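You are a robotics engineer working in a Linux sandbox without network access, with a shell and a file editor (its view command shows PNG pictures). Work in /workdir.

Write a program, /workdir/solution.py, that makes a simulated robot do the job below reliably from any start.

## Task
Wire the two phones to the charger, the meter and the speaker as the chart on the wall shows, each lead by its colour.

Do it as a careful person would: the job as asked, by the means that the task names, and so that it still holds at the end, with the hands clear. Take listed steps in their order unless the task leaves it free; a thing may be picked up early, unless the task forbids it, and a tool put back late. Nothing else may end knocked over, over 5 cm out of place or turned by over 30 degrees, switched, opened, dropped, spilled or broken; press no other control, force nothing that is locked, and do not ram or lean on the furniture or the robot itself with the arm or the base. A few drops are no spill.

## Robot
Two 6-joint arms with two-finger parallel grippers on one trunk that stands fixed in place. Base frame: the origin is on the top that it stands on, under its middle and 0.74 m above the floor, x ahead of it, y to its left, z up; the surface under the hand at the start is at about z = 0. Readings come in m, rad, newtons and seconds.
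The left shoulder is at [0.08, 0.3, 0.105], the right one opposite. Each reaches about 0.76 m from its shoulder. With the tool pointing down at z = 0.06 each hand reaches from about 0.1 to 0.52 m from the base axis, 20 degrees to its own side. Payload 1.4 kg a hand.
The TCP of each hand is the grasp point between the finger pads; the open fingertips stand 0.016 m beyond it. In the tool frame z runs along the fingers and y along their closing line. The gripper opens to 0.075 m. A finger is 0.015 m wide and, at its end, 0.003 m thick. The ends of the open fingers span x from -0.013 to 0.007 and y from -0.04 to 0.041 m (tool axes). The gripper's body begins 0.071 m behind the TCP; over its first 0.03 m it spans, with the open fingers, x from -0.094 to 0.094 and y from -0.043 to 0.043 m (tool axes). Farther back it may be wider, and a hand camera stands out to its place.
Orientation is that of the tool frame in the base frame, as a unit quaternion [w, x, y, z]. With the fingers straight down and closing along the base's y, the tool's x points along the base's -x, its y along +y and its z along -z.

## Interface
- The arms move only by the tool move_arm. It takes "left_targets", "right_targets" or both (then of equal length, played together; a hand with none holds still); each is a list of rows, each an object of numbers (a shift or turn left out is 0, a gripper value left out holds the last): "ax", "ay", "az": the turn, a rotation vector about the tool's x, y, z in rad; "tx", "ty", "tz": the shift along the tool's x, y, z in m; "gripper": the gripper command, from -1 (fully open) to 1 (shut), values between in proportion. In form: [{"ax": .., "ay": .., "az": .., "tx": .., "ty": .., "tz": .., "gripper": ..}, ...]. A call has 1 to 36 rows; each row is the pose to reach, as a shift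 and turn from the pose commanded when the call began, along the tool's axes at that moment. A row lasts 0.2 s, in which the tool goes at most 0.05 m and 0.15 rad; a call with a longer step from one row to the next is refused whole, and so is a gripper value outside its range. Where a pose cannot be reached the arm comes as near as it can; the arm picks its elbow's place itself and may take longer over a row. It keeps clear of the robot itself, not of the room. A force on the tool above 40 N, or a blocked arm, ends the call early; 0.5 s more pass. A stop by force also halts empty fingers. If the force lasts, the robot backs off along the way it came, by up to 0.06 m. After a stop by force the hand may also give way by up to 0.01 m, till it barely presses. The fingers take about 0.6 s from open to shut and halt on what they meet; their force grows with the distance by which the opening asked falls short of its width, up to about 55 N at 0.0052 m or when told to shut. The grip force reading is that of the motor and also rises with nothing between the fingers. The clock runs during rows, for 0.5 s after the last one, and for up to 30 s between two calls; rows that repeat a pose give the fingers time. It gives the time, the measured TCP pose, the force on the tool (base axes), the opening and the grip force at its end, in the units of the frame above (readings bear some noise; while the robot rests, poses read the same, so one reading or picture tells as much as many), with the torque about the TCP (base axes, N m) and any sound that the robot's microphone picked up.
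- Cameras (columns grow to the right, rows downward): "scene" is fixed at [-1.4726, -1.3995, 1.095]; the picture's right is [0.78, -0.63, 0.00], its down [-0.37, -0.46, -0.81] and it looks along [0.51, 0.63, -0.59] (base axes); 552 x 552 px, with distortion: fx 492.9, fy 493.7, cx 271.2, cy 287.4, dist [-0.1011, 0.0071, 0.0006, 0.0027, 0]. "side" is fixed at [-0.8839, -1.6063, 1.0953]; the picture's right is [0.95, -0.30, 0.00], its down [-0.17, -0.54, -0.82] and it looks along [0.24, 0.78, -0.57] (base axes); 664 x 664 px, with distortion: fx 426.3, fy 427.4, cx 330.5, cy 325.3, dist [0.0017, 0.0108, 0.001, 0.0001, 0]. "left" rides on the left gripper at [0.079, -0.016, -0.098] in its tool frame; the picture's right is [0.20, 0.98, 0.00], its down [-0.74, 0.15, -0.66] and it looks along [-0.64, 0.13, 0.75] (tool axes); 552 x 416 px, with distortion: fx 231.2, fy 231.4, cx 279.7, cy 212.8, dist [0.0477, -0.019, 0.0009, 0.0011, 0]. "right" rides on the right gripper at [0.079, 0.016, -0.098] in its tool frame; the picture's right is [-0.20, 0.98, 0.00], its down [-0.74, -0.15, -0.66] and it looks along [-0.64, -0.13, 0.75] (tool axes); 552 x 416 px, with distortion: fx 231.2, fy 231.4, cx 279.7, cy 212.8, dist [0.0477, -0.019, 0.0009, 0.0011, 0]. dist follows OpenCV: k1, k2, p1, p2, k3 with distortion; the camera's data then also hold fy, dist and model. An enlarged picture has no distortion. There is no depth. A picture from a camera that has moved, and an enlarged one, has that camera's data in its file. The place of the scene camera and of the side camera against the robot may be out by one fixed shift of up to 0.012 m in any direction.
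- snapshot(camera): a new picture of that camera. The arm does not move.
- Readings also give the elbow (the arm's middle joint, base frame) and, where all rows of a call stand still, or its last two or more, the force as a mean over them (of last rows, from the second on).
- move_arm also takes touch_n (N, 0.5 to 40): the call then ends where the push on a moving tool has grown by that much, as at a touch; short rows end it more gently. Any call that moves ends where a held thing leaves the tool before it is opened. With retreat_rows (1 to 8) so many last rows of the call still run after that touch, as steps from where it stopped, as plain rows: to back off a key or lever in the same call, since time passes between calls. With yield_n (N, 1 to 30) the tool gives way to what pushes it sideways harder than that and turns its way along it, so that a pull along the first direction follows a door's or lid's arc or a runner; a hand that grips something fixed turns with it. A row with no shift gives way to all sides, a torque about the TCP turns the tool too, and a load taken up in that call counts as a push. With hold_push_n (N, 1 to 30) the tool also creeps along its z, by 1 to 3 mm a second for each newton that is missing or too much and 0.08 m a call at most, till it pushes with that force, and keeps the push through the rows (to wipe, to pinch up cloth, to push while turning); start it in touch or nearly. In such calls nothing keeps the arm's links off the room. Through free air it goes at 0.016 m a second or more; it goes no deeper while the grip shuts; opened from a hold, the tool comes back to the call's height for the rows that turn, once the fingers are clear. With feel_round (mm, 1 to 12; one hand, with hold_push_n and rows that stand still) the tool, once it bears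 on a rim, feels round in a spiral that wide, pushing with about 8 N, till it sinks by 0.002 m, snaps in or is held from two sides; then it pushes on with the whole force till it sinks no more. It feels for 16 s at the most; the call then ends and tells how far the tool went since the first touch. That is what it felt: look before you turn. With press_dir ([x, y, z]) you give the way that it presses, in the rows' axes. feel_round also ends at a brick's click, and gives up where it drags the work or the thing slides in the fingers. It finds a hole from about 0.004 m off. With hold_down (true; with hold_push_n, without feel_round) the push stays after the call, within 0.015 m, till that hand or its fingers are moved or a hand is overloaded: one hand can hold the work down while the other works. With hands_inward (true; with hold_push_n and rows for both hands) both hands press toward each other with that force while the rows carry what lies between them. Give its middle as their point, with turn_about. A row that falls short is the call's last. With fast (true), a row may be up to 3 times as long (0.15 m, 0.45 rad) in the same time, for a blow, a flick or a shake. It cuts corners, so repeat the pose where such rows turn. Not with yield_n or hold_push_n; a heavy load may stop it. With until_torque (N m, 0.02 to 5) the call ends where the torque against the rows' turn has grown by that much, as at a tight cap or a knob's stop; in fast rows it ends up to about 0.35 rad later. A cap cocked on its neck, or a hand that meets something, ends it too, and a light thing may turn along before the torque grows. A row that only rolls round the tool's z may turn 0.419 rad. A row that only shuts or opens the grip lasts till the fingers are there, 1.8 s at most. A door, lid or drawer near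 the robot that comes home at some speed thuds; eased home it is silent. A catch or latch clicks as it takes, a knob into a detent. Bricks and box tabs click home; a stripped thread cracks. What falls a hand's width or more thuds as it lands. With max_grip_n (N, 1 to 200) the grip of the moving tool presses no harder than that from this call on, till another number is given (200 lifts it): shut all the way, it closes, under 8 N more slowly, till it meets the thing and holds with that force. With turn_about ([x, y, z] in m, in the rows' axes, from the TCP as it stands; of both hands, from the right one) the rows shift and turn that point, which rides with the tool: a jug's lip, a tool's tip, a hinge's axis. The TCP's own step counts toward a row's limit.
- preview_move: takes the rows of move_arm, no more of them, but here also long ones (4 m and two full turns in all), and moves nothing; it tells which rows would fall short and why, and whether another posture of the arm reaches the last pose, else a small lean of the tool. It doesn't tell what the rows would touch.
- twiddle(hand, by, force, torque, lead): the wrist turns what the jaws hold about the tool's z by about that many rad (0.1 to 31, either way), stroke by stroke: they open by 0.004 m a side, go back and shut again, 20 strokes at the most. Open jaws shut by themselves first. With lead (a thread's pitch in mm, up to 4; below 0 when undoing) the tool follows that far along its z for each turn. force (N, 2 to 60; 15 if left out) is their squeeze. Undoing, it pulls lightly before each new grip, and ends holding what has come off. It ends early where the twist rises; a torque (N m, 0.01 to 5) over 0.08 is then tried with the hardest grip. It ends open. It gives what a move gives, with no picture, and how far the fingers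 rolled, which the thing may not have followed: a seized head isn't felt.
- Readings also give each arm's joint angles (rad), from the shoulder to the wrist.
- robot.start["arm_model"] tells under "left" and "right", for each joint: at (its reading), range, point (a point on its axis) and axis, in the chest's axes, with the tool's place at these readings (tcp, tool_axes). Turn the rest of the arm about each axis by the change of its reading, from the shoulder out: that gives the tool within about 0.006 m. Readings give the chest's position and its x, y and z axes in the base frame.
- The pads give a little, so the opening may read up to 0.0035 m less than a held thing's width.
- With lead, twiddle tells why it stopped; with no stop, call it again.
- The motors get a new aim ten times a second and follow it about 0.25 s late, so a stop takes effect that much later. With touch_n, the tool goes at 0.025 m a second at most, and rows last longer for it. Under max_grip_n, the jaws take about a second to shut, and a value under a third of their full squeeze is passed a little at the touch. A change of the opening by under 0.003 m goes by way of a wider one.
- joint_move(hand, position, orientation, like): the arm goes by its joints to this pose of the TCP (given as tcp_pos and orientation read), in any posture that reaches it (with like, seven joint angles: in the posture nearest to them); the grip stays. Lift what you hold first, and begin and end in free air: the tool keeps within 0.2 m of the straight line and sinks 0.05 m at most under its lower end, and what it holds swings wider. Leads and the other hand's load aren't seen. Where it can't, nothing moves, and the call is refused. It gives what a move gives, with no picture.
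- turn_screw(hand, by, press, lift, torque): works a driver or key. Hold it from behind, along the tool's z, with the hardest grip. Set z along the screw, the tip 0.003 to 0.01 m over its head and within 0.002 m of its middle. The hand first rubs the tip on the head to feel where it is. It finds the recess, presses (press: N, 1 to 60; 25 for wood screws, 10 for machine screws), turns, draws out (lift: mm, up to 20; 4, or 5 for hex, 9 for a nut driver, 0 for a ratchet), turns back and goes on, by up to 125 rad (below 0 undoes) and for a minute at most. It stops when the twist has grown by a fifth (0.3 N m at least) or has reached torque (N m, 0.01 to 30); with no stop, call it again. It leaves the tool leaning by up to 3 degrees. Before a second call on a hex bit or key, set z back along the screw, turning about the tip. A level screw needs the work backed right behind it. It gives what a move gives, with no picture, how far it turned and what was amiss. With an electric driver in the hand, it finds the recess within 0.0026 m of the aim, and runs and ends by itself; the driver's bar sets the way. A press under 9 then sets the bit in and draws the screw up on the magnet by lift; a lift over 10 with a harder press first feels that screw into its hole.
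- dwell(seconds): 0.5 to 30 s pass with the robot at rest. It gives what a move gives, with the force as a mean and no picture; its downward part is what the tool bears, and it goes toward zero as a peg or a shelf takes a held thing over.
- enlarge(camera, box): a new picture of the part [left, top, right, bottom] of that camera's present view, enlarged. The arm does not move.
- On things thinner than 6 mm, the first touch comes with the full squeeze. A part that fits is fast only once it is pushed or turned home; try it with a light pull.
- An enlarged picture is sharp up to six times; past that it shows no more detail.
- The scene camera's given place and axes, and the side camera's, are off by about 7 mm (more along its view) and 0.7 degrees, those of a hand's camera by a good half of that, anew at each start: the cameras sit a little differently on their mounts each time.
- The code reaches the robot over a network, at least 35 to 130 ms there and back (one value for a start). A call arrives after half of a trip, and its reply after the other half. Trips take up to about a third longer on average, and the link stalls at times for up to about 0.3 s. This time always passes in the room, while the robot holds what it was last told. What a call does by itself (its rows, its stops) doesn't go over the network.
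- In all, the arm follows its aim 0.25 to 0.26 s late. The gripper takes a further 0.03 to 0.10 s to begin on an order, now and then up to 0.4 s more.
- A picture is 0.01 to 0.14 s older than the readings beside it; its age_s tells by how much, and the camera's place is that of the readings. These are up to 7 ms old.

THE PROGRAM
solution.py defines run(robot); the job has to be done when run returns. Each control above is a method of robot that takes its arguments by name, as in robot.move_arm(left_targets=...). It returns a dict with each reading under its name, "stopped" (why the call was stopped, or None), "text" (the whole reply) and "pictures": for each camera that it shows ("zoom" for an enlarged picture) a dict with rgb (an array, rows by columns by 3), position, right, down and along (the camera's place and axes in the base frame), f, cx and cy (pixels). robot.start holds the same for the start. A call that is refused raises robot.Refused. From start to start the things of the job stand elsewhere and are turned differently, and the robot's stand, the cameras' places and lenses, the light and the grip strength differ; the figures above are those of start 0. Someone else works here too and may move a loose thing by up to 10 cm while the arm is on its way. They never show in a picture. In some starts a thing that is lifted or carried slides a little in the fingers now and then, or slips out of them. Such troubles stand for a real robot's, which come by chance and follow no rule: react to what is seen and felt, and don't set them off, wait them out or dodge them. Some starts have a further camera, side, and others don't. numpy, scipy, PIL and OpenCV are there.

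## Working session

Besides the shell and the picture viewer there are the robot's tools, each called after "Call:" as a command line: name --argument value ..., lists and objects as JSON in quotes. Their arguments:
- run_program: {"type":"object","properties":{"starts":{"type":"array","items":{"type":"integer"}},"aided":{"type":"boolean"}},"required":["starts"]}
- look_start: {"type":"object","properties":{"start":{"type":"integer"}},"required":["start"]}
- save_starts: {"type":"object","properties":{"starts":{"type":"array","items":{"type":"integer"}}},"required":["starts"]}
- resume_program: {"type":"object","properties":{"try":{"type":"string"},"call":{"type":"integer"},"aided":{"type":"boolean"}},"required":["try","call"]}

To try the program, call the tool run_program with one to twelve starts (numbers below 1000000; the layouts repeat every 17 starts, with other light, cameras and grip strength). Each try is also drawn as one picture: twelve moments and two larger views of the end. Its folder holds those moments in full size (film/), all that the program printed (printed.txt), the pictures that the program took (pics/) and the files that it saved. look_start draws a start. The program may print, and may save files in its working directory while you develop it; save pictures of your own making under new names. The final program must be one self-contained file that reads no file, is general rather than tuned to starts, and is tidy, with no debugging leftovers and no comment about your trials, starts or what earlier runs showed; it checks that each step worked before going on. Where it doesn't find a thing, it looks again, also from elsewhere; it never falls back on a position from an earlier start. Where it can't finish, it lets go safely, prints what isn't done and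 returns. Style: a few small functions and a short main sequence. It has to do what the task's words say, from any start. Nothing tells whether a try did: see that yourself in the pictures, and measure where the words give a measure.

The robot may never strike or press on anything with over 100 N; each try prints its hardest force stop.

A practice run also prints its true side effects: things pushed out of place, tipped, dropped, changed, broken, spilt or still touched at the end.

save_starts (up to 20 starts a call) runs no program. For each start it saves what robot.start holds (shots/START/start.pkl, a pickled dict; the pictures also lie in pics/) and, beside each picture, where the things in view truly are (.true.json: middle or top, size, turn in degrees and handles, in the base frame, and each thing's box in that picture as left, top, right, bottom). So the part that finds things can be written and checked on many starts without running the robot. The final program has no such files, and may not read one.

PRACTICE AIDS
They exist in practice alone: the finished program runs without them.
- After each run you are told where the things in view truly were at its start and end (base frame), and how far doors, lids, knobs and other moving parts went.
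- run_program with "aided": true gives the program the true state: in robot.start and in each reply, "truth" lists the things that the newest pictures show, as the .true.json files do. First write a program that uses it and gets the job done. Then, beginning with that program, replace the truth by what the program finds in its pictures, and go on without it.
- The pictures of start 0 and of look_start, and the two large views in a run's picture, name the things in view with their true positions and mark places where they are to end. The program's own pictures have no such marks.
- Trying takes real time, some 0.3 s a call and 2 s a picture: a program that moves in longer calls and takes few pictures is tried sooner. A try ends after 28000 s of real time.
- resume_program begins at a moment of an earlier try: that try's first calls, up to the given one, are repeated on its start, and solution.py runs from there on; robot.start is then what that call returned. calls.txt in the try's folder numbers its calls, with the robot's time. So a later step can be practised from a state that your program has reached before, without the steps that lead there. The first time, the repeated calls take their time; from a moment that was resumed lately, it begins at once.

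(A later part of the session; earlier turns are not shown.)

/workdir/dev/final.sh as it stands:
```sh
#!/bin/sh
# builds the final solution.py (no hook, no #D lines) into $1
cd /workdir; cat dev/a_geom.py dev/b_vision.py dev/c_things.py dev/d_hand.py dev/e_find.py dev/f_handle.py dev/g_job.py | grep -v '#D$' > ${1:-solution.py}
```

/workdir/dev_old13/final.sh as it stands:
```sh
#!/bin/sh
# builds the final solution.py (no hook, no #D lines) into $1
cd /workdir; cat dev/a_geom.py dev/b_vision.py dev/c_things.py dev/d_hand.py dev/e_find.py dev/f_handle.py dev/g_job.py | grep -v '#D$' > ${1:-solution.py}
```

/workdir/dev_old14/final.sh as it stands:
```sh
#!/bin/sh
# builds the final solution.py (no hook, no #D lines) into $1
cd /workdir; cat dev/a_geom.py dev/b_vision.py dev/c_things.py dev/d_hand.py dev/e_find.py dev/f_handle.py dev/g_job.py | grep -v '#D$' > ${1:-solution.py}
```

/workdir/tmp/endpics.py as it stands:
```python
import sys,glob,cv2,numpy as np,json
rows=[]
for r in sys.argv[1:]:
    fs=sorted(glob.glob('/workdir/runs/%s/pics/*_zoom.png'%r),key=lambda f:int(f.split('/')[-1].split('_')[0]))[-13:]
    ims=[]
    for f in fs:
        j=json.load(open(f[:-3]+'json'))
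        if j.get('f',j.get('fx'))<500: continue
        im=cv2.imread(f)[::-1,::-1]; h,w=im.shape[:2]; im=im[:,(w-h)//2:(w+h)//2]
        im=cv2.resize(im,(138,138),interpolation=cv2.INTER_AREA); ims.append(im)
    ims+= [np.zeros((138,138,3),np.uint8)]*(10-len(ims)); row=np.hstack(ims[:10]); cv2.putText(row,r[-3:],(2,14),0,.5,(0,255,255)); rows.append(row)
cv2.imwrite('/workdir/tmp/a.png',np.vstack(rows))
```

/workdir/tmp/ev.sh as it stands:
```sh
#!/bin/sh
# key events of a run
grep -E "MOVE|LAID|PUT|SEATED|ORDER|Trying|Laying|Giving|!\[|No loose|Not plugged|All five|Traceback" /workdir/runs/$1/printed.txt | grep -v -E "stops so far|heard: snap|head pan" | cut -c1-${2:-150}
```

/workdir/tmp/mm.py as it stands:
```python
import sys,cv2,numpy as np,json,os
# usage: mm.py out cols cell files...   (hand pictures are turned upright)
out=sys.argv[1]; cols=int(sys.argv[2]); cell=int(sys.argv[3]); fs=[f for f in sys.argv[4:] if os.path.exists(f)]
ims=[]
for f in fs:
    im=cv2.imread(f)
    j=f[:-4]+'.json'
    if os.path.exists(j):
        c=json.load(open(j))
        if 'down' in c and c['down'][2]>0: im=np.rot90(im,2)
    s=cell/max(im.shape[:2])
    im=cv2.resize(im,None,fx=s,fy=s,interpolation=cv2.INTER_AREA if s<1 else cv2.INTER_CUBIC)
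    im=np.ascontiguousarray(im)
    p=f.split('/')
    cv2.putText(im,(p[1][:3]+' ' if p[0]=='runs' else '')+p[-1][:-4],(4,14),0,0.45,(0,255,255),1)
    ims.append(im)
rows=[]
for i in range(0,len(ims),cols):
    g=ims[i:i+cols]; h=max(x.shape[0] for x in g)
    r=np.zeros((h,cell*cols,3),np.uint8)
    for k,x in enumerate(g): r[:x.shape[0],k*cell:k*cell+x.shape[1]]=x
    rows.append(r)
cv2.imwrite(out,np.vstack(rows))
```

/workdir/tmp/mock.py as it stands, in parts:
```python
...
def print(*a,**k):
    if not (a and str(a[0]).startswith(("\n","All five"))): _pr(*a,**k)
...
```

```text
                                                                                                                                                                                                                                                                                                                                                                                                                                                                                                                                                                                                                                                                                                                                                                                                                                                                                                                                                                                                                                                                                                                                                                                                                                                                                                                                                                                                                                                                                                                                                                                                                                                                                                                                                                                                                                                                             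                                                                                                                                                                                                                                                                                                                                                                                                                                                                                                                                                                                                                                                                                                                     .

start 209873: the program ran to its end; ended at 1047 s after 757 calls; force stops 0; side effects: none; picture: runs/039_start209873/film.png
truly, at the start (base frame, m): black lead middle [0.283, 0.241, 0.002]; black plug middle [0.388, 0.266, 0.005], turned -91.0 degrees; black plug middle [0.387, 0.212, 0.005], turned -91.0 degrees; orange lead middle [0.271, 0.151, 0.002]; orange plug middle [0.376, 0.166, 0.005], turned -97.0 degrees; orange plug middle [0.369, 0.112, 0.004], turned -97.0 degrees; red lead middle [0.291, -0.025, 0.003]; red plug middle [0.386, 0.023, 0.006], turned -78.0 degrees; purple lead middle [0.286, -0.079, 0.003]; purple plug middle [0.389, -0.099, 0.005], turned -108.0 degrees; purple plug middle [0.369, -0.138, 0.004], turned -112.0 degrees; blue lead middle [0.325, -0.278, 0.002]; blue plug middle [0.421, -0.237, 0.004], turned -82.0 degrees; blue plug middle [0.43, -0.291, 0.005], turned -82.0 degrees; test speaker middle [0.499, 0.225, 0.066], turned -90.0 degrees; guide disc middle [0.46, -0.385, 0.009], turned -90.0 degrees
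truly, at the end (base frame, m): black lead middle [0.353, 0.172, 0.02]; black plug middle [0.454, 0.205, 0.046], turned -90.0 degrees; black plug middle [0.454, 0.147, 0.037], turned -90.0 degrees; orange lead middle [0.353, -0.064, 0.024]; orange plug middle [0.451, -0.032, 0.046], turned -90.0 degrees; orange plug middle [0.45, -0.096, 0.046], turned -90.0 degrees; red lead middle [0.367, 0.129, 0.026]; red plug middle [0.452, 0.245, 0.046], turned -90.0 degrees; purple lead middle [0.352, -0.175, 0.022]; purple plug middle [0.452, -0.136, 0.046], turned -90.0 degrees; purple plug middle [0.45, -0.213, 0.037], turned -90.0 degrees; blue lead middle [0.371, 0.083, 0.025]; blue plug middle [0.45, 0.12, 0.037], turned 91.0 degrees; blue plug middle [0.452, 0.01, 0.046], turned 90.0 degrees; orange swivel cap middle [0.26, -0.426, 0.007], turned -90.0 degrees; blue swivel cap middle [0.26, -0.378, 0.007], turned -90.0 degrees
                                                                                                                                                                                                                                                                                                                                                                                                                                                                                                                                                                                                                                                                                                                                                                                                                                                                                                                                                                                                                                                                                                                                                                                                                                                                                                                                                                                                                                                                                                                   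                                                                                                                                                                                                                                                                                                                                                                                                                                                                                                                                                                                                                                                                                                                                                                                                                                                                                                                                                                                                                                                                               .

start 680025: the program ran to its end; ended at 921 s after 636 calls; force stops 0; side effects: none; picture: runs/039_start680025/film.png
truly, at the start (base frame, m): black lead middle [0.283, 0.241, 0.002]; black plug middle [0.388, 0.266, 0.005], turned -91.0 degrees; black plug middle [0.387, 0.212, 0.005], turned -91.0 degrees; orange lead middle [0.271, 0.151, 0.002]; orange plug middle [0.376, 0.166, 0.005], turned -97.0 degrees; orange plug middle [0.369, 0.112, 0.004], turned -97.0 degrees; red lead middle [0.291, -0.025, 0.003]; red plug middle [0.386, 0.023, 0.006], turned -78.0 degrees; red plug middle [0.397, -0.029, 0.006], turned -79.0 degrees; purple lead middle [0.286, -0.079, 0.003]; purple plug middle [0.389, -0.099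, 0.005], turned -108.0 degrees; purple plug middle [0.369, -0.138, 0.004], turned -112.0 degrees; blue lead middle [0.325, -0.278, 0.002]; blue plug middle [0.421, -0.237, 0.004], turned -82.0 degrees; blue plug middle [0.43, -0.291, 0.005], turned -82.0 degrees; test speaker middle [0.499, 0.225, 0.066], turned -90.0 degrees
truly, at the end (base frame, m): black lead middle [0.352, 0.178, 0.021]; black plug middle [0.454, 0.205, 0.046], turned -90.0 degrees; black plug middle [0.454, 0.147, 0.038], turned -90.0 degrees; orange lead middle [0.353, -0.064, 0.024]; orange plug middle [0.452, -0.032, 0.046], turned -90.0 degrees; orange plug middle [0.45, -0.096, 0.046], turned -90.0 degrees; red lead middle [0.361, 0.148, 0.027]; red plug middle [0.452, 0.245, 0.046], turned -90.0 degrees; red plug middle [0.452, 0.052, 0.046], turned -90.0 degrees; purple lead middle [0.352, -0.173, 0.022]; purple plug middle [0.452, -0.136, 0.046], turned -90.0 degrees; purple plug middle [0.45, -0.213, 0.038], turned -90.0 degrees; blue lead middle [0.353, 0.067, 0.022]; blue plug middle [0.45, 0.12, 0.038], turned -90.0 degrees; blue plug middle [0.452, 0.01, 0.046], turned -90.0 degrees; orange swivel cap middle [0.26, -0.426, 0.007], turned -90.0 degrees
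                                                                                                                                                                                                                                                                                                                                                                                                                                                                                                                                                                                                                                                                                                                                                                                                                                                                                                                                                                                                                                                                                                                                                                                                                                                                                                                                                                                                                                                                                                                                                                                                                                                                                                                                                                                                                                                                                                                                                                                                                                                                                                                                                                                                                                                                                                                                                                                                                                                                                                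                                                                                                  .

start 37774: the program ran to its end; ended at 927 s after 626 calls; force stops 0; side effects: none; picture: runs/039_start37774/film.png
truly, at the start (base frame, m): black lead middle [0.278, 0.228, 0.002]; black plug middle [0.386, 0.232, 0.005], turned -102.0 degrees; black plug middle [0.374, 0.179, 0.005], turned -102.0 degrees; orange lead middle [0.263, 0.038, 0.002]; orange plug middle [0.35, 0.099, 0.005], turned -70.0 degrees; orange plug middle [0.367, 0.047, 0.004], turned -70.0 degrees; red lead middle [0.308, -0.079, 0.003]; red plug middle [0.396, -0.019, 0.006], turned -72.0 degrees; red plug middle [0.413, -0.07, 0.006], turned -72.0 degrees; purple lead middle [0.187, -0.07, 0.002]; purple plug middle [0.288, -0.037, 0.005], turned -86.0 degrees; purple plug middle [0.29, -0.091, 0.004], turned -86.0 degrees; blue lead middle [0.271, -0.258, 0.002]; blue plug middle [0.375, -0.25, 0.004], turned -101.0 degrees; blue plug middle [0.367, -0.303, 0.005], turned -101.0 degrees; pink phone middle [0.531, -0.263, 0.038], turned -90.0 degrees
truly, at the end (base frame, m): black lead middle [0.352, 0.125, 0.021]; black plug middle [0.454, 0.155, 0.046], turned -90.0 degrees; black plug middle [0.454, 0.097, 0.038], turned -90.0 degrees; orange lead middle [0.353, -0.117, 0.024]; orange plug middle [0.452, -0.082, 0.046], turned -90.0 degrees; orange plug middle [0.45, -0.146, 0.046], turned -90.0 degrees; red lead middle [0.361, 0.096, 0.027]; red plug middle [0.452, 0.195, 0.046], turned -90.0 degrees; purple lead middle [0.352, -0.224, 0.022]; purple plug middle [0.451, -0.186, 0.046], turned -90.0 degrees; purple plug middle [0.45, -0.263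, 0.038], turned -90.0 degrees; blue lead middle [0.353, 0.017, 0.022]; blue plug middle [0.45, 0.069, 0.038], turned -90.0 degrees; blue plug middle [0.452, -0.04, 0.046], turned -90.0 degrees; purple swivel cap middle [0.308, -0.428, 0.007], turned -90.0 degrees; blue swivel cap middle [0.26, -0.428, 0.007], turned -90.0 degrees
                                                                                                                                                                                                                                                                                                                                                                                                                                                                                                                                                                                                                                                                                                                                                                                                                                                                                                                                                                                                                                                                                                                                                                                                                                                                                                                                                                                                                                                                                                                                                                                                                                                                                                                                                                                                                                                                                                                                                                                                                                                                                                                                                   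                                                                                                                                                                                                                                                                                                                                                                                                                                               .

start 944435: the program ran to its end; ended at 1003 s after 653 calls; force stops 0; side effects: none; picture: runs/039_start944435/film.png
truly, at the start (base frame, m): black lead middle [0.278, 0.228, 0.002]; black plug middle [0.386, 0.232, 0.005], turned -102.0 degrees; black plug middle [0.374, 0.179, 0.005], turned -102.0 degrees; orange lead middle [0.263, 0.038, 0.002]; orange plug middle [0.35, 0.099, 0.005], turned -70.0 degrees; orange plug middle [0.367, 0.047, 0.004], turned -70.0 degrees; red lead middle [0.308, -0.079, 0.003]; red plug middle [0.396, -0.019, 0.006], turned -72.0 degrees; red plug middle [0.413, -0.07, 0.006], turned -72.0 degrees; purple lead middle [0.187, -0.07, 0.002]; purple plug middle [0.288, -0.037, 0.005], turned -86.0 degrees; purple plug middle [0.29, -0.091, 0.004], turned -86.0 degrees; blue lead middle [0.271, -0.258, 0.002]; blue plug middle [0.375, -0.25, 0.004], turned -101.0 degrees; blue plug middle [0.367, -0.303, 0.005], turned -101.0 degrees; pink phone middle [0.531, -0.263, 0.038], turned -90.0 degrees
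truly, at the end (base frame, m): black lead middle [0.352, 0.125, 0.021]; black plug middle [0.454, 0.155, 0.046], turned -90.0 degrees; black plug middle [0.454, 0.097, 0.038], turned -90.0 degrees; orange lead middle [0.363, -0.113, 0.026]; orange plug middle [0.452, -0.082, 0.046], turned 90.0 degrees; orange plug middle [0.45, -0.146, 0.046], turned 90.0 degrees; red lead middle [0.361, 0.095, 0.027]; red plug middle [0.452, 0.195, 0.046], turned -90.0 degrees; red plug middle [0.452, 0.002, 0.046], turned -90.0 degrees; purple lead middle [0.352, -0.222, 0.022]; purple plug middle [0.452, -0.186, 0.046], turned -90.0 degrees; purple plug middle [0.45, -0.263, 0.038], turned -90.0 degrees; blue lead middle [0.353, 0.016, 0.022]; blue plug middle [0.45, 0.069, 0.038], turned -90.0 degrees; blue plug middle [0.452, -0.04, 0.046], turned -90.0 degrees; blue swivel cap middle [0.26, -0.428, 0.007], turned -90.0 degrees
                                                                                                                                                                                                                                                                                                                                                                                                                                                                                                                                                                                                                                                                                                                                                                                                                                                                                                                                                                                                                                                                                                                                                                                                                                                                                                                                                                                                                                                                                                                         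                                                                                                                                                                                                                                                                                                                                                                                                                                                                                                                                                                                                                                                                                                                                                                                                                                                                                                                                                                                                                                                                         .

start 132216: the program ran to its end; ended at 978 s after 659 calls; force stops 0; side effects: none; picture: runs/039_start132216/film.png
truly, at the start (base frame, m): black lead middle [0.193, 0.275, 0.003]; black plug middle [0.301, 0.287, 0.005], turned -99.0 degrees; orange lead middle [0.299, 0.226, 0.002]; orange plug middle [0.404, 0.235, 0.005], turned -100.0 degrees; orange plug middle [0.394, 0.182, 0.004], turned -100.0 degrees; red lead middle [0.283, 0.055, 0.003]; red plug middle [0.365, 0.121, 0.006], turned -68.0 degrees; red plug middle [0.39, 0.072, 0.006], turned -67.0 degrees; purple lead middle [0.26, 0.03, 0.003]; purple plug middle [0.362, 0.013, 0.005], turned -112.0 degrees; blue lead middle [0.285, -0.111, 0.002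]; blue plug middle [0.387, -0.089, 0.004], turned -93.0 degrees; blue plug middle [0.385, -0.143, 0.005], turned -93.0 degrees; test speaker middle [0.499, 0.325, 0.066], turned -90.0 degrees; lock knob middle [0.365, -0.33, 0.009], turned -90.0 degrees; guide disc middle [0.46, -0.285, 0.009], turned -90.0 degrees
truly, at the end (base frame, m): black lead middle [0.352, 0.277, 0.021]; black plug middle [0.454, 0.305, 0.046], turned -90.0 degrees; orange lead middle [0.353, 0.037, 0.024]; orange plug middle [0.452, 0.068, 0.046], turned -90.0 degrees; orange plug middle [0.45, 0.004, 0.046], turned -90.0 degrees; red lead middle [0.366, 0.254, 0.037]; red plug middle [0.452, 0.152, 0.046], turned -90.0 degrees; red plug middle [0.452, 0.345, 0.046], turned 133.0 degrees; purple lead middle [0.352, -0.075, 0.022]; purple plug middle [0.451, -0.036, 0.046], turned -90.0 degrees; purple plug middle [0.45, -0.113, 0.038], turned -90.0 degrees; blue lead middle [0.353, 0.165, 0.022]; orange swivel cap middle [0.26, -0.326, 0.007], turned -90.0 degrees; green swivel cap middle [0.308, -0.326, 0.007], turned -90.0 degrees; lock knob middle [0.365, -0.33, 0.009], turned -90.0 degrees; purple swivel cap middle [0.308, -0.278, 0.007], turned -90.0 degrees
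                                                                                                                                                                                                                                                                                                                                                                                                                                                                                                                                                                                                                                                                                                                                                                                                                                                                                                                                                                                                                                                                                                                                                                                                                                                                                                                                                                                                                                                                                                                                                                                                                                                                                                                                                                                                                                                                                                                                                                                                                                                                                                                                                                                                                                                                                                                                                                                                                                                                                                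                                                                                                  .

start 343450: the program ran to its end; ended at 793 s after 571 calls; force stops 0; side effects: none; picture: runs/039_start343450/film.png
truly, at the start (base frame, m): black lead middle [0.305, 0.296, 0.002]; black plug middle [0.407, 0.261, 0.005], turned -124.0 degrees; black plug middle [0.377, 0.216, 0.005], turned -124.0 degrees; orange lead middle [0.267, 0.128, 0.002]; orange plug middle [0.373, 0.131, 0.005], turned -103.0 degrees; orange plug middle [0.36, 0.079, 0.004], turned -103.0 degrees; red lead middle [0.255, -0.077, 0.003]; red plug middle [0.319, 0.008, 0.006], turned -52.0 degrees; red plug middle [0.352, -0.035, 0.006], turned -51.0 degrees; purple lead middle [0.317, -0.104, 0.003]; purple plug middle [0.412, -0.06, 0.005], turned -81.0 degrees; purple plug middle [0.421, -0.113, 0.004], turned -81.0 degrees; blue lead middle [0.275, -0.286, 0.002]; blue plug middle [0.366, -0.243, 0.004], turned -72.0 degrees; blue plug middle [0.384, -0.294, 0.005], turned -72.0 degrees; test speaker middle [0.499, 0.225, 0.066], turned -90.0 degrees
truly, at the end (base frame, m): black lead middle [0.355, 0.159, 0.02]; black plug middle [0.454, 0.205, 0.046], turned -90.0 degrees; black plug middle [0.454, 0.147, 0.038], turned -90.0 degrees; orange lead middle [0.353, -0.063, 0.025]; orange plug middle [0.452, -0.032, 0.046], turned -90.0 degrees; orange plug middle [0.45, -0.096, 0.046], turned -90.0 degrees; red lead middle [0.361, 0.15, 0.026]; red plug middle [0.452, 0.245, 0.046], turned -89.0 degrees; red plug middle [0.452, 0.052, 0.046], turned -90.0 degrees; purple lead middle [0.352, -0.173, 0.022]; purple plug middle [0.452, -0.136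, 0.046], turned -90.0 degrees; purple plug middle [0.45, -0.213, 0.038], turned -90.0 degrees; blue lead middle [0.354, 0.075, 0.022]; blue plug middle [0.45, 0.12, 0.038], turned -90.0 degrees; orange swivel cap middle [0.26, -0.426, 0.007], turned -90.0 degrees; blue swivel cap middle [0.26, -0.378, 0.007], turned -90.0 degrees
                                                                                                                                                                                                                                                                                                                                                                                                                                                                                                                                                                                                                                                                                                                                                                                                                                                                                                                                                                                                                                                                                                                                                                                                                                                                                                                                                                                                                                                                                                                                                                                                                                                                                                                                                                                                                                                                                                                                                                                                                                                                                                                                                   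                                                                                                                                                                                                                                                                                                                                                                                                                                               .

start 16985: the program ran to its end; ended at 836 s after 586 calls; force stops 0; side effects: none; picture: runs/039_start16985/film.png
truly, at the start (base frame, m): black lead middle [0.298, 0.386, 0.002]; black plug middle [0.404, 0.365, 0.005], turned -116.0 degrees; black plug middle [0.381, 0.316, 0.005], turned -116.0 degrees; orange lead middle [0.307, 0.206, 0.002]; orange plug middle [0.406, 0.244, 0.005], turned -84.0 degrees; orange plug middle [0.411, 0.19, 0.004], turned -84.0 degrees; red lead middle [0.241, 0.119, 0.002]; red plug middle [0.348, 0.123, 0.006], turned -103.0 degrees; red plug middle [0.336, 0.07, 0.006], turned -103.0 degrees; purple lead middle [0.292, 0.038, 0.002]; purple plug middle [0.4, 0.031, 0.005], turned -114.0 degrees; blue lead middle [0.206, -0.087, 0.002]; test speaker middle [0.499, 0.325, 0.066], turned -90.0 degrees; lock knob middle [0.365, -0.33, 0.009], turned -90.0 degrees; guide disc middle [0.46, -0.285, 0.009], turned -90.0 degrees; purple swivel cap middle [0.308, -0.278, 0.007], turned -90.0 degrees
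truly, at the end (base frame, m): black lead middle [0.352, 0.275, 0.021]; black plug middle [0.454, 0.304, 0.046], turned -90.0 degrees; black plug middle [0.454, 0.247, 0.038], turned -90.0 degrees; orange lead middle [0.353, 0.037, 0.024]; orange plug middle [0.452, 0.068, 0.046], turned -90.0 degrees; orange plug middle [0.45, 0.004, 0.046], turned -90.0 degrees; red lead middle [0.361, 0.248, 0.027]; red plug middle [0.452, 0.344, 0.046], turned -89.0 degrees; red plug middle [0.452, 0.152, 0.046], turned -90.0 degrees; purple lead middle [0.352, -0.08, 0.022]; purple plug middle [0.452, -0.036, 0.046], turned -90.0 degrees; purple plug middle [0.45, -0.113, 0.038], turned -90.0 degrees; blue lead middle [0.353, 0.166, 0.022]; green swivel cap middle [0.308, -0.326, 0.007], turned -90.0 degrees; lock knob middle [0.365, -0.33, 0.009], turned -90.0 degrees; green bit middle [0.27, -0.585, 0.031], turned -90.0 degrees
                                                                                                                                                                                                                                                                                                                                                                                                                                                                                                                                                                                                                                                                                                                                                                                                                                                                                                                                                                                                                                                                                                                                                                                                                                                                                                                                                                                                                                                                                                                        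                                                                                                                                                                                                                                                                                                                                                                                                                                                                                                                                                                                                                                                                                                                                                                                                                                                                                                                                                                                                                                                                          .

start 566664: the program ran to its end; ended at 818 s after 604 calls; force stops 0; side effects: none; picture: runs/039_start566664/film.png
truly, at the start (base frame, m): black lead middle [0.277, 0.187, 0.002]; black plug middle [0.368, 0.224, 0.005], turned -67.0 degrees; black plug middle [0.389, 0.174, 0.005], turned -67.0 degrees; orange lead middle [0.217, 0.134, 0.002]; orange plug middle [0.322, 0.138, 0.005], turned -103.0 degrees; orange plug middle [0.309, 0.085, 0.004], turned -103.0 degrees; red lead middle [0.293, 0.033, 0.002]; red plug middle [0.393, 0.067, 0.006], turned -86.0 degrees; red plug middle [0.397, 0.014, 0.006], turned -86.0 degrees; purple lead middle [0.289, -0.091, 0.002]; purple plug middle [0.392, -0.07, 0.005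], turned -93.0 degrees; purple plug middle [0.388, -0.124, 0.004], turned -93.0 degrees; blue lead middle [0.216, -0.229, 0.002]; blue plug middle [0.297, -0.163, 0.004], turned -66.0 degrees; blue plug middle [0.32, -0.212, 0.005], turned -66.0 degrees; test speaker middle [0.499, 0.225, 0.066], turned -90.0 degrees
truly, at the end (base frame, m): black lead middle [0.4, 0.228, 0.023]; black plug middle [0.454, 0.205, 0.046], turned -90.0 degrees; black plug middle [0.454, 0.147, 0.037], turned -90.0 degrees; orange lead middle [0.353, -0.063, 0.024]; orange plug middle [0.452, -0.032, 0.046], turned -90.0 degrees; orange plug middle [0.45, -0.096, 0.046], turned -90.0 degrees; red lead middle [0.362, 0.148, 0.023]; red plug middle [0.452, 0.244, 0.046], turned -90.0 degrees; red plug middle [0.452, 0.052, 0.046], turned -90.0 degrees; purple lead middle [0.352, -0.172, 0.022]; purple plug middle [0.451, -0.136, 0.046], turned -90.0 degrees; purple plug middle [0.45, -0.213, 0.038], turned -90.0 degrees; blue lead middle [0.353, 0.067, 0.022]; blue plug middle [0.45, 0.12, 0.037], turned -90.0 degrees; blue plug middle [0.452, 0.01, 0.046], turned -90.0 degrees; orange swivel cap middle [0.26, -0.426, 0.007], turned -90.0 degrees
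                                                                                                                                                                                                                                                                                                                                                                                                                                                                                                                                                                                                                                                                                                                                                                                                                                                                                                                                                                                                                                                                                                                                                                                                                                                                                                                                                                                                                                                                                                                                                                                                                                                                                                                                                                                                                                                                                                                                                                                                                                                                                                                                                                                                                                                                                                                                                                                                                                                                                                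                                                                                                  .

start 765011: the program ran to its end; ended at 836 s after 585 calls; force stops 0; side effects: none; picture: runs/039_start765011/film.png
truly, at the start (base frame, m): black plug middle [0.317, 0.411, 0.005], turned -99.0 degrees; black plug middle [0.308, 0.358, 0.005], turned -99.0 degrees; orange lead middle [0.217, 0.273, 0.002]; orange plug middle [0.322, 0.29, 0.005], turned -95.0 degrees; orange plug middle [0.315, 0.237, 0.004], turned -95.0 degrees; red lead middle [0.188, 0.113, 0.003]; purple lead middle [0.206, 0.041, 0.003]; purple plug middle [0.306, 0.063, 0.005], turned -92.0 degrees; blue lead middle [0.204, -0.116, 0.002]; blue plug middle [0.309, -0.11, 0.005], turned -72.0 degrees; test speaker middle [0.449, 0.375, 0.066], turned -90.0 degrees; white phone middle [0.481, 0.278, 0.038], turned -90.0 degrees; guide disc middle [0.41, -0.235, 0.009], turned -90.0 degrees; lock knob middle [0.315, -0.28, 0.009], turned -90.0 degrees; bench charger middle [0.459, 0.16, 0.052], turned -90.0 degrees; screwdriver set leaflet middle [0.581, -0.4, 0.133], turned -90.0 degrees
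truly, at the end (base frame, m): black lead middle [0.302, 0.321, 0.021]; black plug middle [0.404, 0.355, 0.046], turned -90.0 degrees; black plug middle [0.404, 0.297, 0.037], turned -90.0 degrees; orange lead middle [0.303, 0.087, 0.024]; orange plug middle [0.402, 0.118, 0.046], turned -90.0 degrees; orange plug middle [0.4, 0.054, 0.046], turned -90.0 degrees; red lead middle [0.311, 0.299, 0.026]; purple lead middle [0.302, -0.02, 0.022]; purple plug middle [0.402, 0.014, 0.046], turned -90.0 degrees; blue lead middle [0.303, 0.216, 0.022]; blue plug middle [0.402, 0.16, 0.046], turned -90.0 degrees; orange bit middle [0.264, -0.535, 0.031], turned -90.0 degrees; red bit middle [0.308, -0.535, 0.031], turned -90.0 degrees; green bit middle [0.22, -0.535, 0.031], turned -90.0 degrees; blue bit middle [0.352, -0.535, 0.031], turned -90.0 degrees; lock knob middle [0.315, -0.28, 0.009], turned -90.0 degrees
                                                                                                                                                                                                                                                                                                                                                                                                                                                                                                                                                                                                                                                                                                                                                                                                                                                                                                                                                                                                                                                                                                                                                                                                                                                                                                                                                                                                                                                                                                                                  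                                                                                                                                                                                                                                                                                                                                                                                                                                                                                                                                                                                                                                                                                                                                                                                                                                                                                                                                                                                                                                                                .
```

```bash
cd /workdir; for r in runs/039_start*; do echo "${r#runs/039_start} $(grep -c SEATED $r/printed.txt) $(grep -E 'All five|Not plugged' $r/printed.txt) pops=$(grep -c 'pop' $r/printed.txt)"; done; grep -h '\] inspect' runs/039_start*/printed.txt | awk '{n=$NF; s=$(NF-1); t++; if(n<=40){b++; print}; if (s<.65) print "LOW",$0} END{print t,b}' | cut -c1-100; grep -E "Trying again|Laying a plug|Starting over|No loose" runs/039_start*/printed.txt | cut -c15-130
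```

```text
132216 10 All five leads are plugged in. pops=0
16985 10 All five leads are plugged in. pops=0
209873 11 All five leads are plugged in. pops=6
343450 10 All five leads are plugged in. pops=0
37774 10 All five leads are plugged in. pops=0
527131 10 All five leads are plugged in. pops=0
566664 10 All five leads are plugged in. pops=0
680025 10 All five leads are plugged in. pops=0
765011 10 All five leads are plugged in. pops=0
800899 10 All five leads are plugged in. pops=0
85012 10 All five leads are plugged in. pops=0
944435 10 All five leads are plugged in. pops=0
LOW [575] inspect speaker 5 V [-1.8 0.8 0.0 | -0.1 0.0 -0.0] 0.19 86
128 
209873/printed.txt:Trying again: another lead lies across one blue plug
209873/printed.txt:Trying again: stopped in row 2 (left hand): the held thing left the tool; the commanded pose is n
209873/printed.txt:Trying again: another lead lies across one blue plug
800899/printed.txt:Trying again: another lead lies across one orange plug
85012/printed.txt:Trying again: another lead lies across one orange plug
```

```bash
cd /workdir; sh tmp/ev.sh 039_start209873 150 | awk -F'[][]' '$2+0>=410 && $2+0<=640 || $2+0==0' | grep -v ORDER | tail -36; ls runs/039_start209873 | grep -E '^d(4[3-9]|5[0-7]).*(over|shut|cable)' | tr '\n' ' '
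```

```text
[416] MOVE blue white phone USB (13, 8) [-28.1 -285.0 3.4 | -1.0 1.4 7.8] False right 22 0 cost 1.05 [ 0.  55.9] 593.1
[424] LAID 1 [-120.  -20.]
[428] PUT [-170.   30.    4.] 0 0.062
[443] MOVE blue white phone USB (13, 8) [-133.5 16.8 2.4 | -0.4 2.0 0.9] True left 40 0 cost -0.06 None 647.7
[450] PUT [-180.   50.    4.] 0 0.102
[458] MOVE blue white phone USB (13, 8) [-166.6 52.3 1.3 | 3.6 0.8 3.9] True left 40 0 cost -0.15 None 667.8
[484] SEATED white phone USB
[489] MOVE blue charger 1 (16, 9) [-132.9 -17.5 1.4 | 2.4 2.1 -103.4] True left 40 0 cost -0.03 None 703.7
Trying again: another lead lies across one blue plug
[496] MOVE blue charger 1 (4, 4) [-113.4 50.8 2.0 | -0.0 -0.0 -110.0] False left 5 0 cost 2.38 None 715.8
  ![502] stopped in row 2 (left hand): the held thing left the tool; the commanded pose is now the measured one
Trying again: stopped in row 2 (left hand): the held thing left the tool; the commanded pose is now the measured one
[507] MOVE blue charger 1 (4, 4) [-99.3 92.2 2.0 | -0.0 -0.0 -100.0] False left 5 0 cost 2.38 None 733.1
[513] PUT [-100.  -30.    4.] -40 0.051
[520] MOVE blue charger 1 (16, 9) [-80.1 -29.8 3.2 | -10.1 5.5 -63.5] True left 40 0 cost -0.03 None 753.9
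Trying again: another lead lies across one blue plug
[527] MOVE blue charger 1 (4, 4) [-120.5 53.7 2.0 | 0.0 0.0 -60.0] False left 5 0 cost 2.38 None 763.7
[533] PUT [-130.  -20.    4.] -40 0.047
  ![536] heard: pop
[544] MOVE blue charger 1 (16, 9) [-52.7 1.9 3.6 | -1.2 -0.0 -37.1] True left 40 0 cost -0.14 None 784.7
[570] SEATED charger 1
[597] MOVE red speaker 5 V (11, 11) [-91.3 191.0 5.2 | -2.9 9.5 45.2] True left 40 0 cost 0.03 None 843.1
[630] SEATED speaker 5 V
All five leads are plugged in.
d434_over.jpg d437_over.jpg d439_over.jpg d441_over.jpg d449_shut.jpg d456_over.jpg d465_shut.jpg d488_over.jpg d495_over.jpg d498_cable.jpg d506_over.jpg d509_cable.jpg d513_shut.jpg d519_over.jpg d526_over.jpg d529_cable.jpg d533_shut.jpg d539_over.jpg d543_over.jpg d551_shut.jpg d574_over.jpg 
```

```bash
cd /workdir; R=runs/039_start209873; python3 tmp/mm.py tmp/a.png 3 400 $R/d488_over.jpg $R/d519_over.jpg $R/d529_cable.jpg $R/d533_shut.jpg $R/d539_over.jpg $R/d574_over.jpg
```

```text
(no output)
```

View /workdir/tmp/a.png

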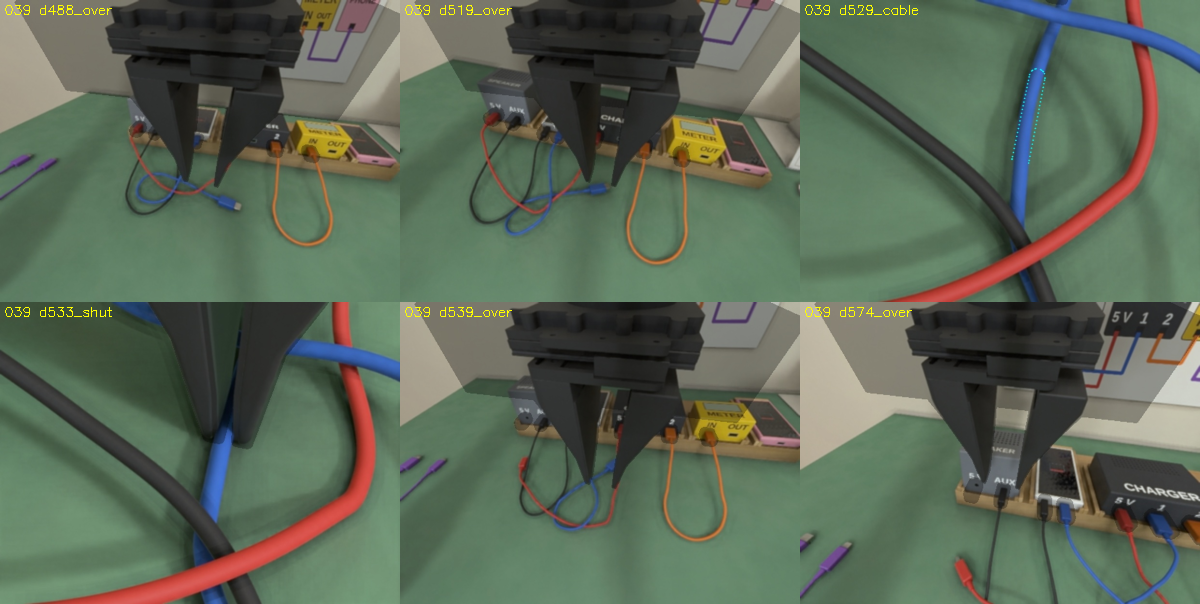

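```bash
cd /workdir; R=runs/039_start209873; grep -B1 "lies across" runs/03[679]_start*/printed.txt | grep covered | cut -c6-130; F=$(grep -B1 "lies across" runs/03[679]_start*/printed.txt | grep covered | sed -E 's#(runs/[^/]*)/printed.txt-\[([0-9]+)\].*#\1 \2#' | awk '{printf "%s/d%03d_examine.jpg ",$1,$2}'); python3 tmp/mm.py tmp/a.png 5 270 $F $R/d445_examine.jpg
```

```text
036_start204/printed.txt-[475]   covered {'black': 0.0, 'orange': 0.04, 'purple': 0.14, 'red': 1.0}
036_start204/printed.txt-[482]   covered {'black': 0.0, 'orange': 0.0, 'purple': 0.22, 'red': 1.0}
036_start219/printed.txt-[351]   covered {'black': 0.02, 'orange': 0.0, 'purple': 0.2, 'red': 1.0}
036_start219/printed.txt-[358]   covered {'black': 0.05, 'orange': 0.0, 'purple': 0.17, 'red': 1.0}
037_start250/printed.txt-[672]   covered {'black': 0.0, 'orange': 0.0, 'purple': 0.12, 'red': 1.0}
039_start209873/printed.txt-[491]   covered {'black': 0.0, 'orange': 0.04, 'purple': 0.24, 'red': 1.0}
039_start209873/printed.txt-[522]   covered {'black': 0.0, 'orange': 0.0, 'purple': 0.16, 'red': 1.0}
039_start800899/printed.txt-[212]   covered {'black': 0.0, 'blue': 0.04, 'purple': 1.0, 'red': 0.12}
039_start85012/printed.txt-[334]   covered {'black': 0.0, 'blue': 0.08, 'purple': 1.0, 'red': 0.08}
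```

View /workdir/tmp/a.png

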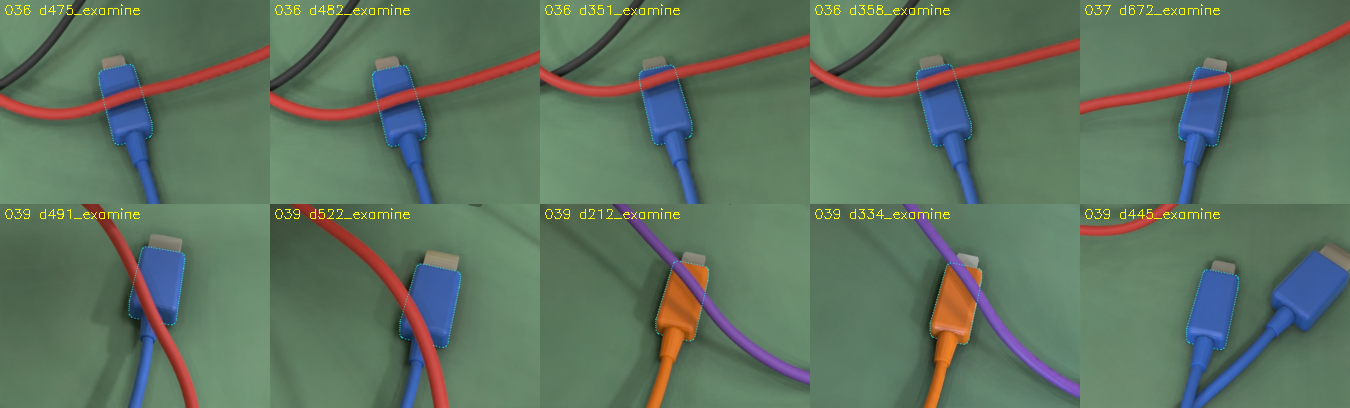

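```bash
cd /workdir; sh dev/final.sh; diff tmp/clean_038.py solution.py; awk 'length>120' solution.py; grep -n -E "say\(|show\(|fmt\(|pickle|#D|REPLAY" solution.py; python3 -c "
import importlib.util as u; s=u.spec_from_file_location('s','solution.py'); m=u.module_from_spec(s); s.loader.exec_module(m); print(m.run)"; ls -d runs/*_start{340,342,343,345,347,348,350,351,352,353,355,356} 2>/dev/null; cp -r dev dev_old15; cp solution.py tmp/clean_040.py
```

```text
1378c1378
<         view = bench.look_over([-.06, y])
---
>         view = bench.look_over([-.035, y])
1383c1383
<             pose, _, share = fit(shape, [picture], seat, spread((3, 1, 1), (1, 1, 1)), (4, 2, 1))
---
>             share = fit(shape, [picture], seat, spread((3, 1, 1), (1, 1, 1)), (4, 2, 1))[2]
<function run at 0x7fd896fb82c0>
```

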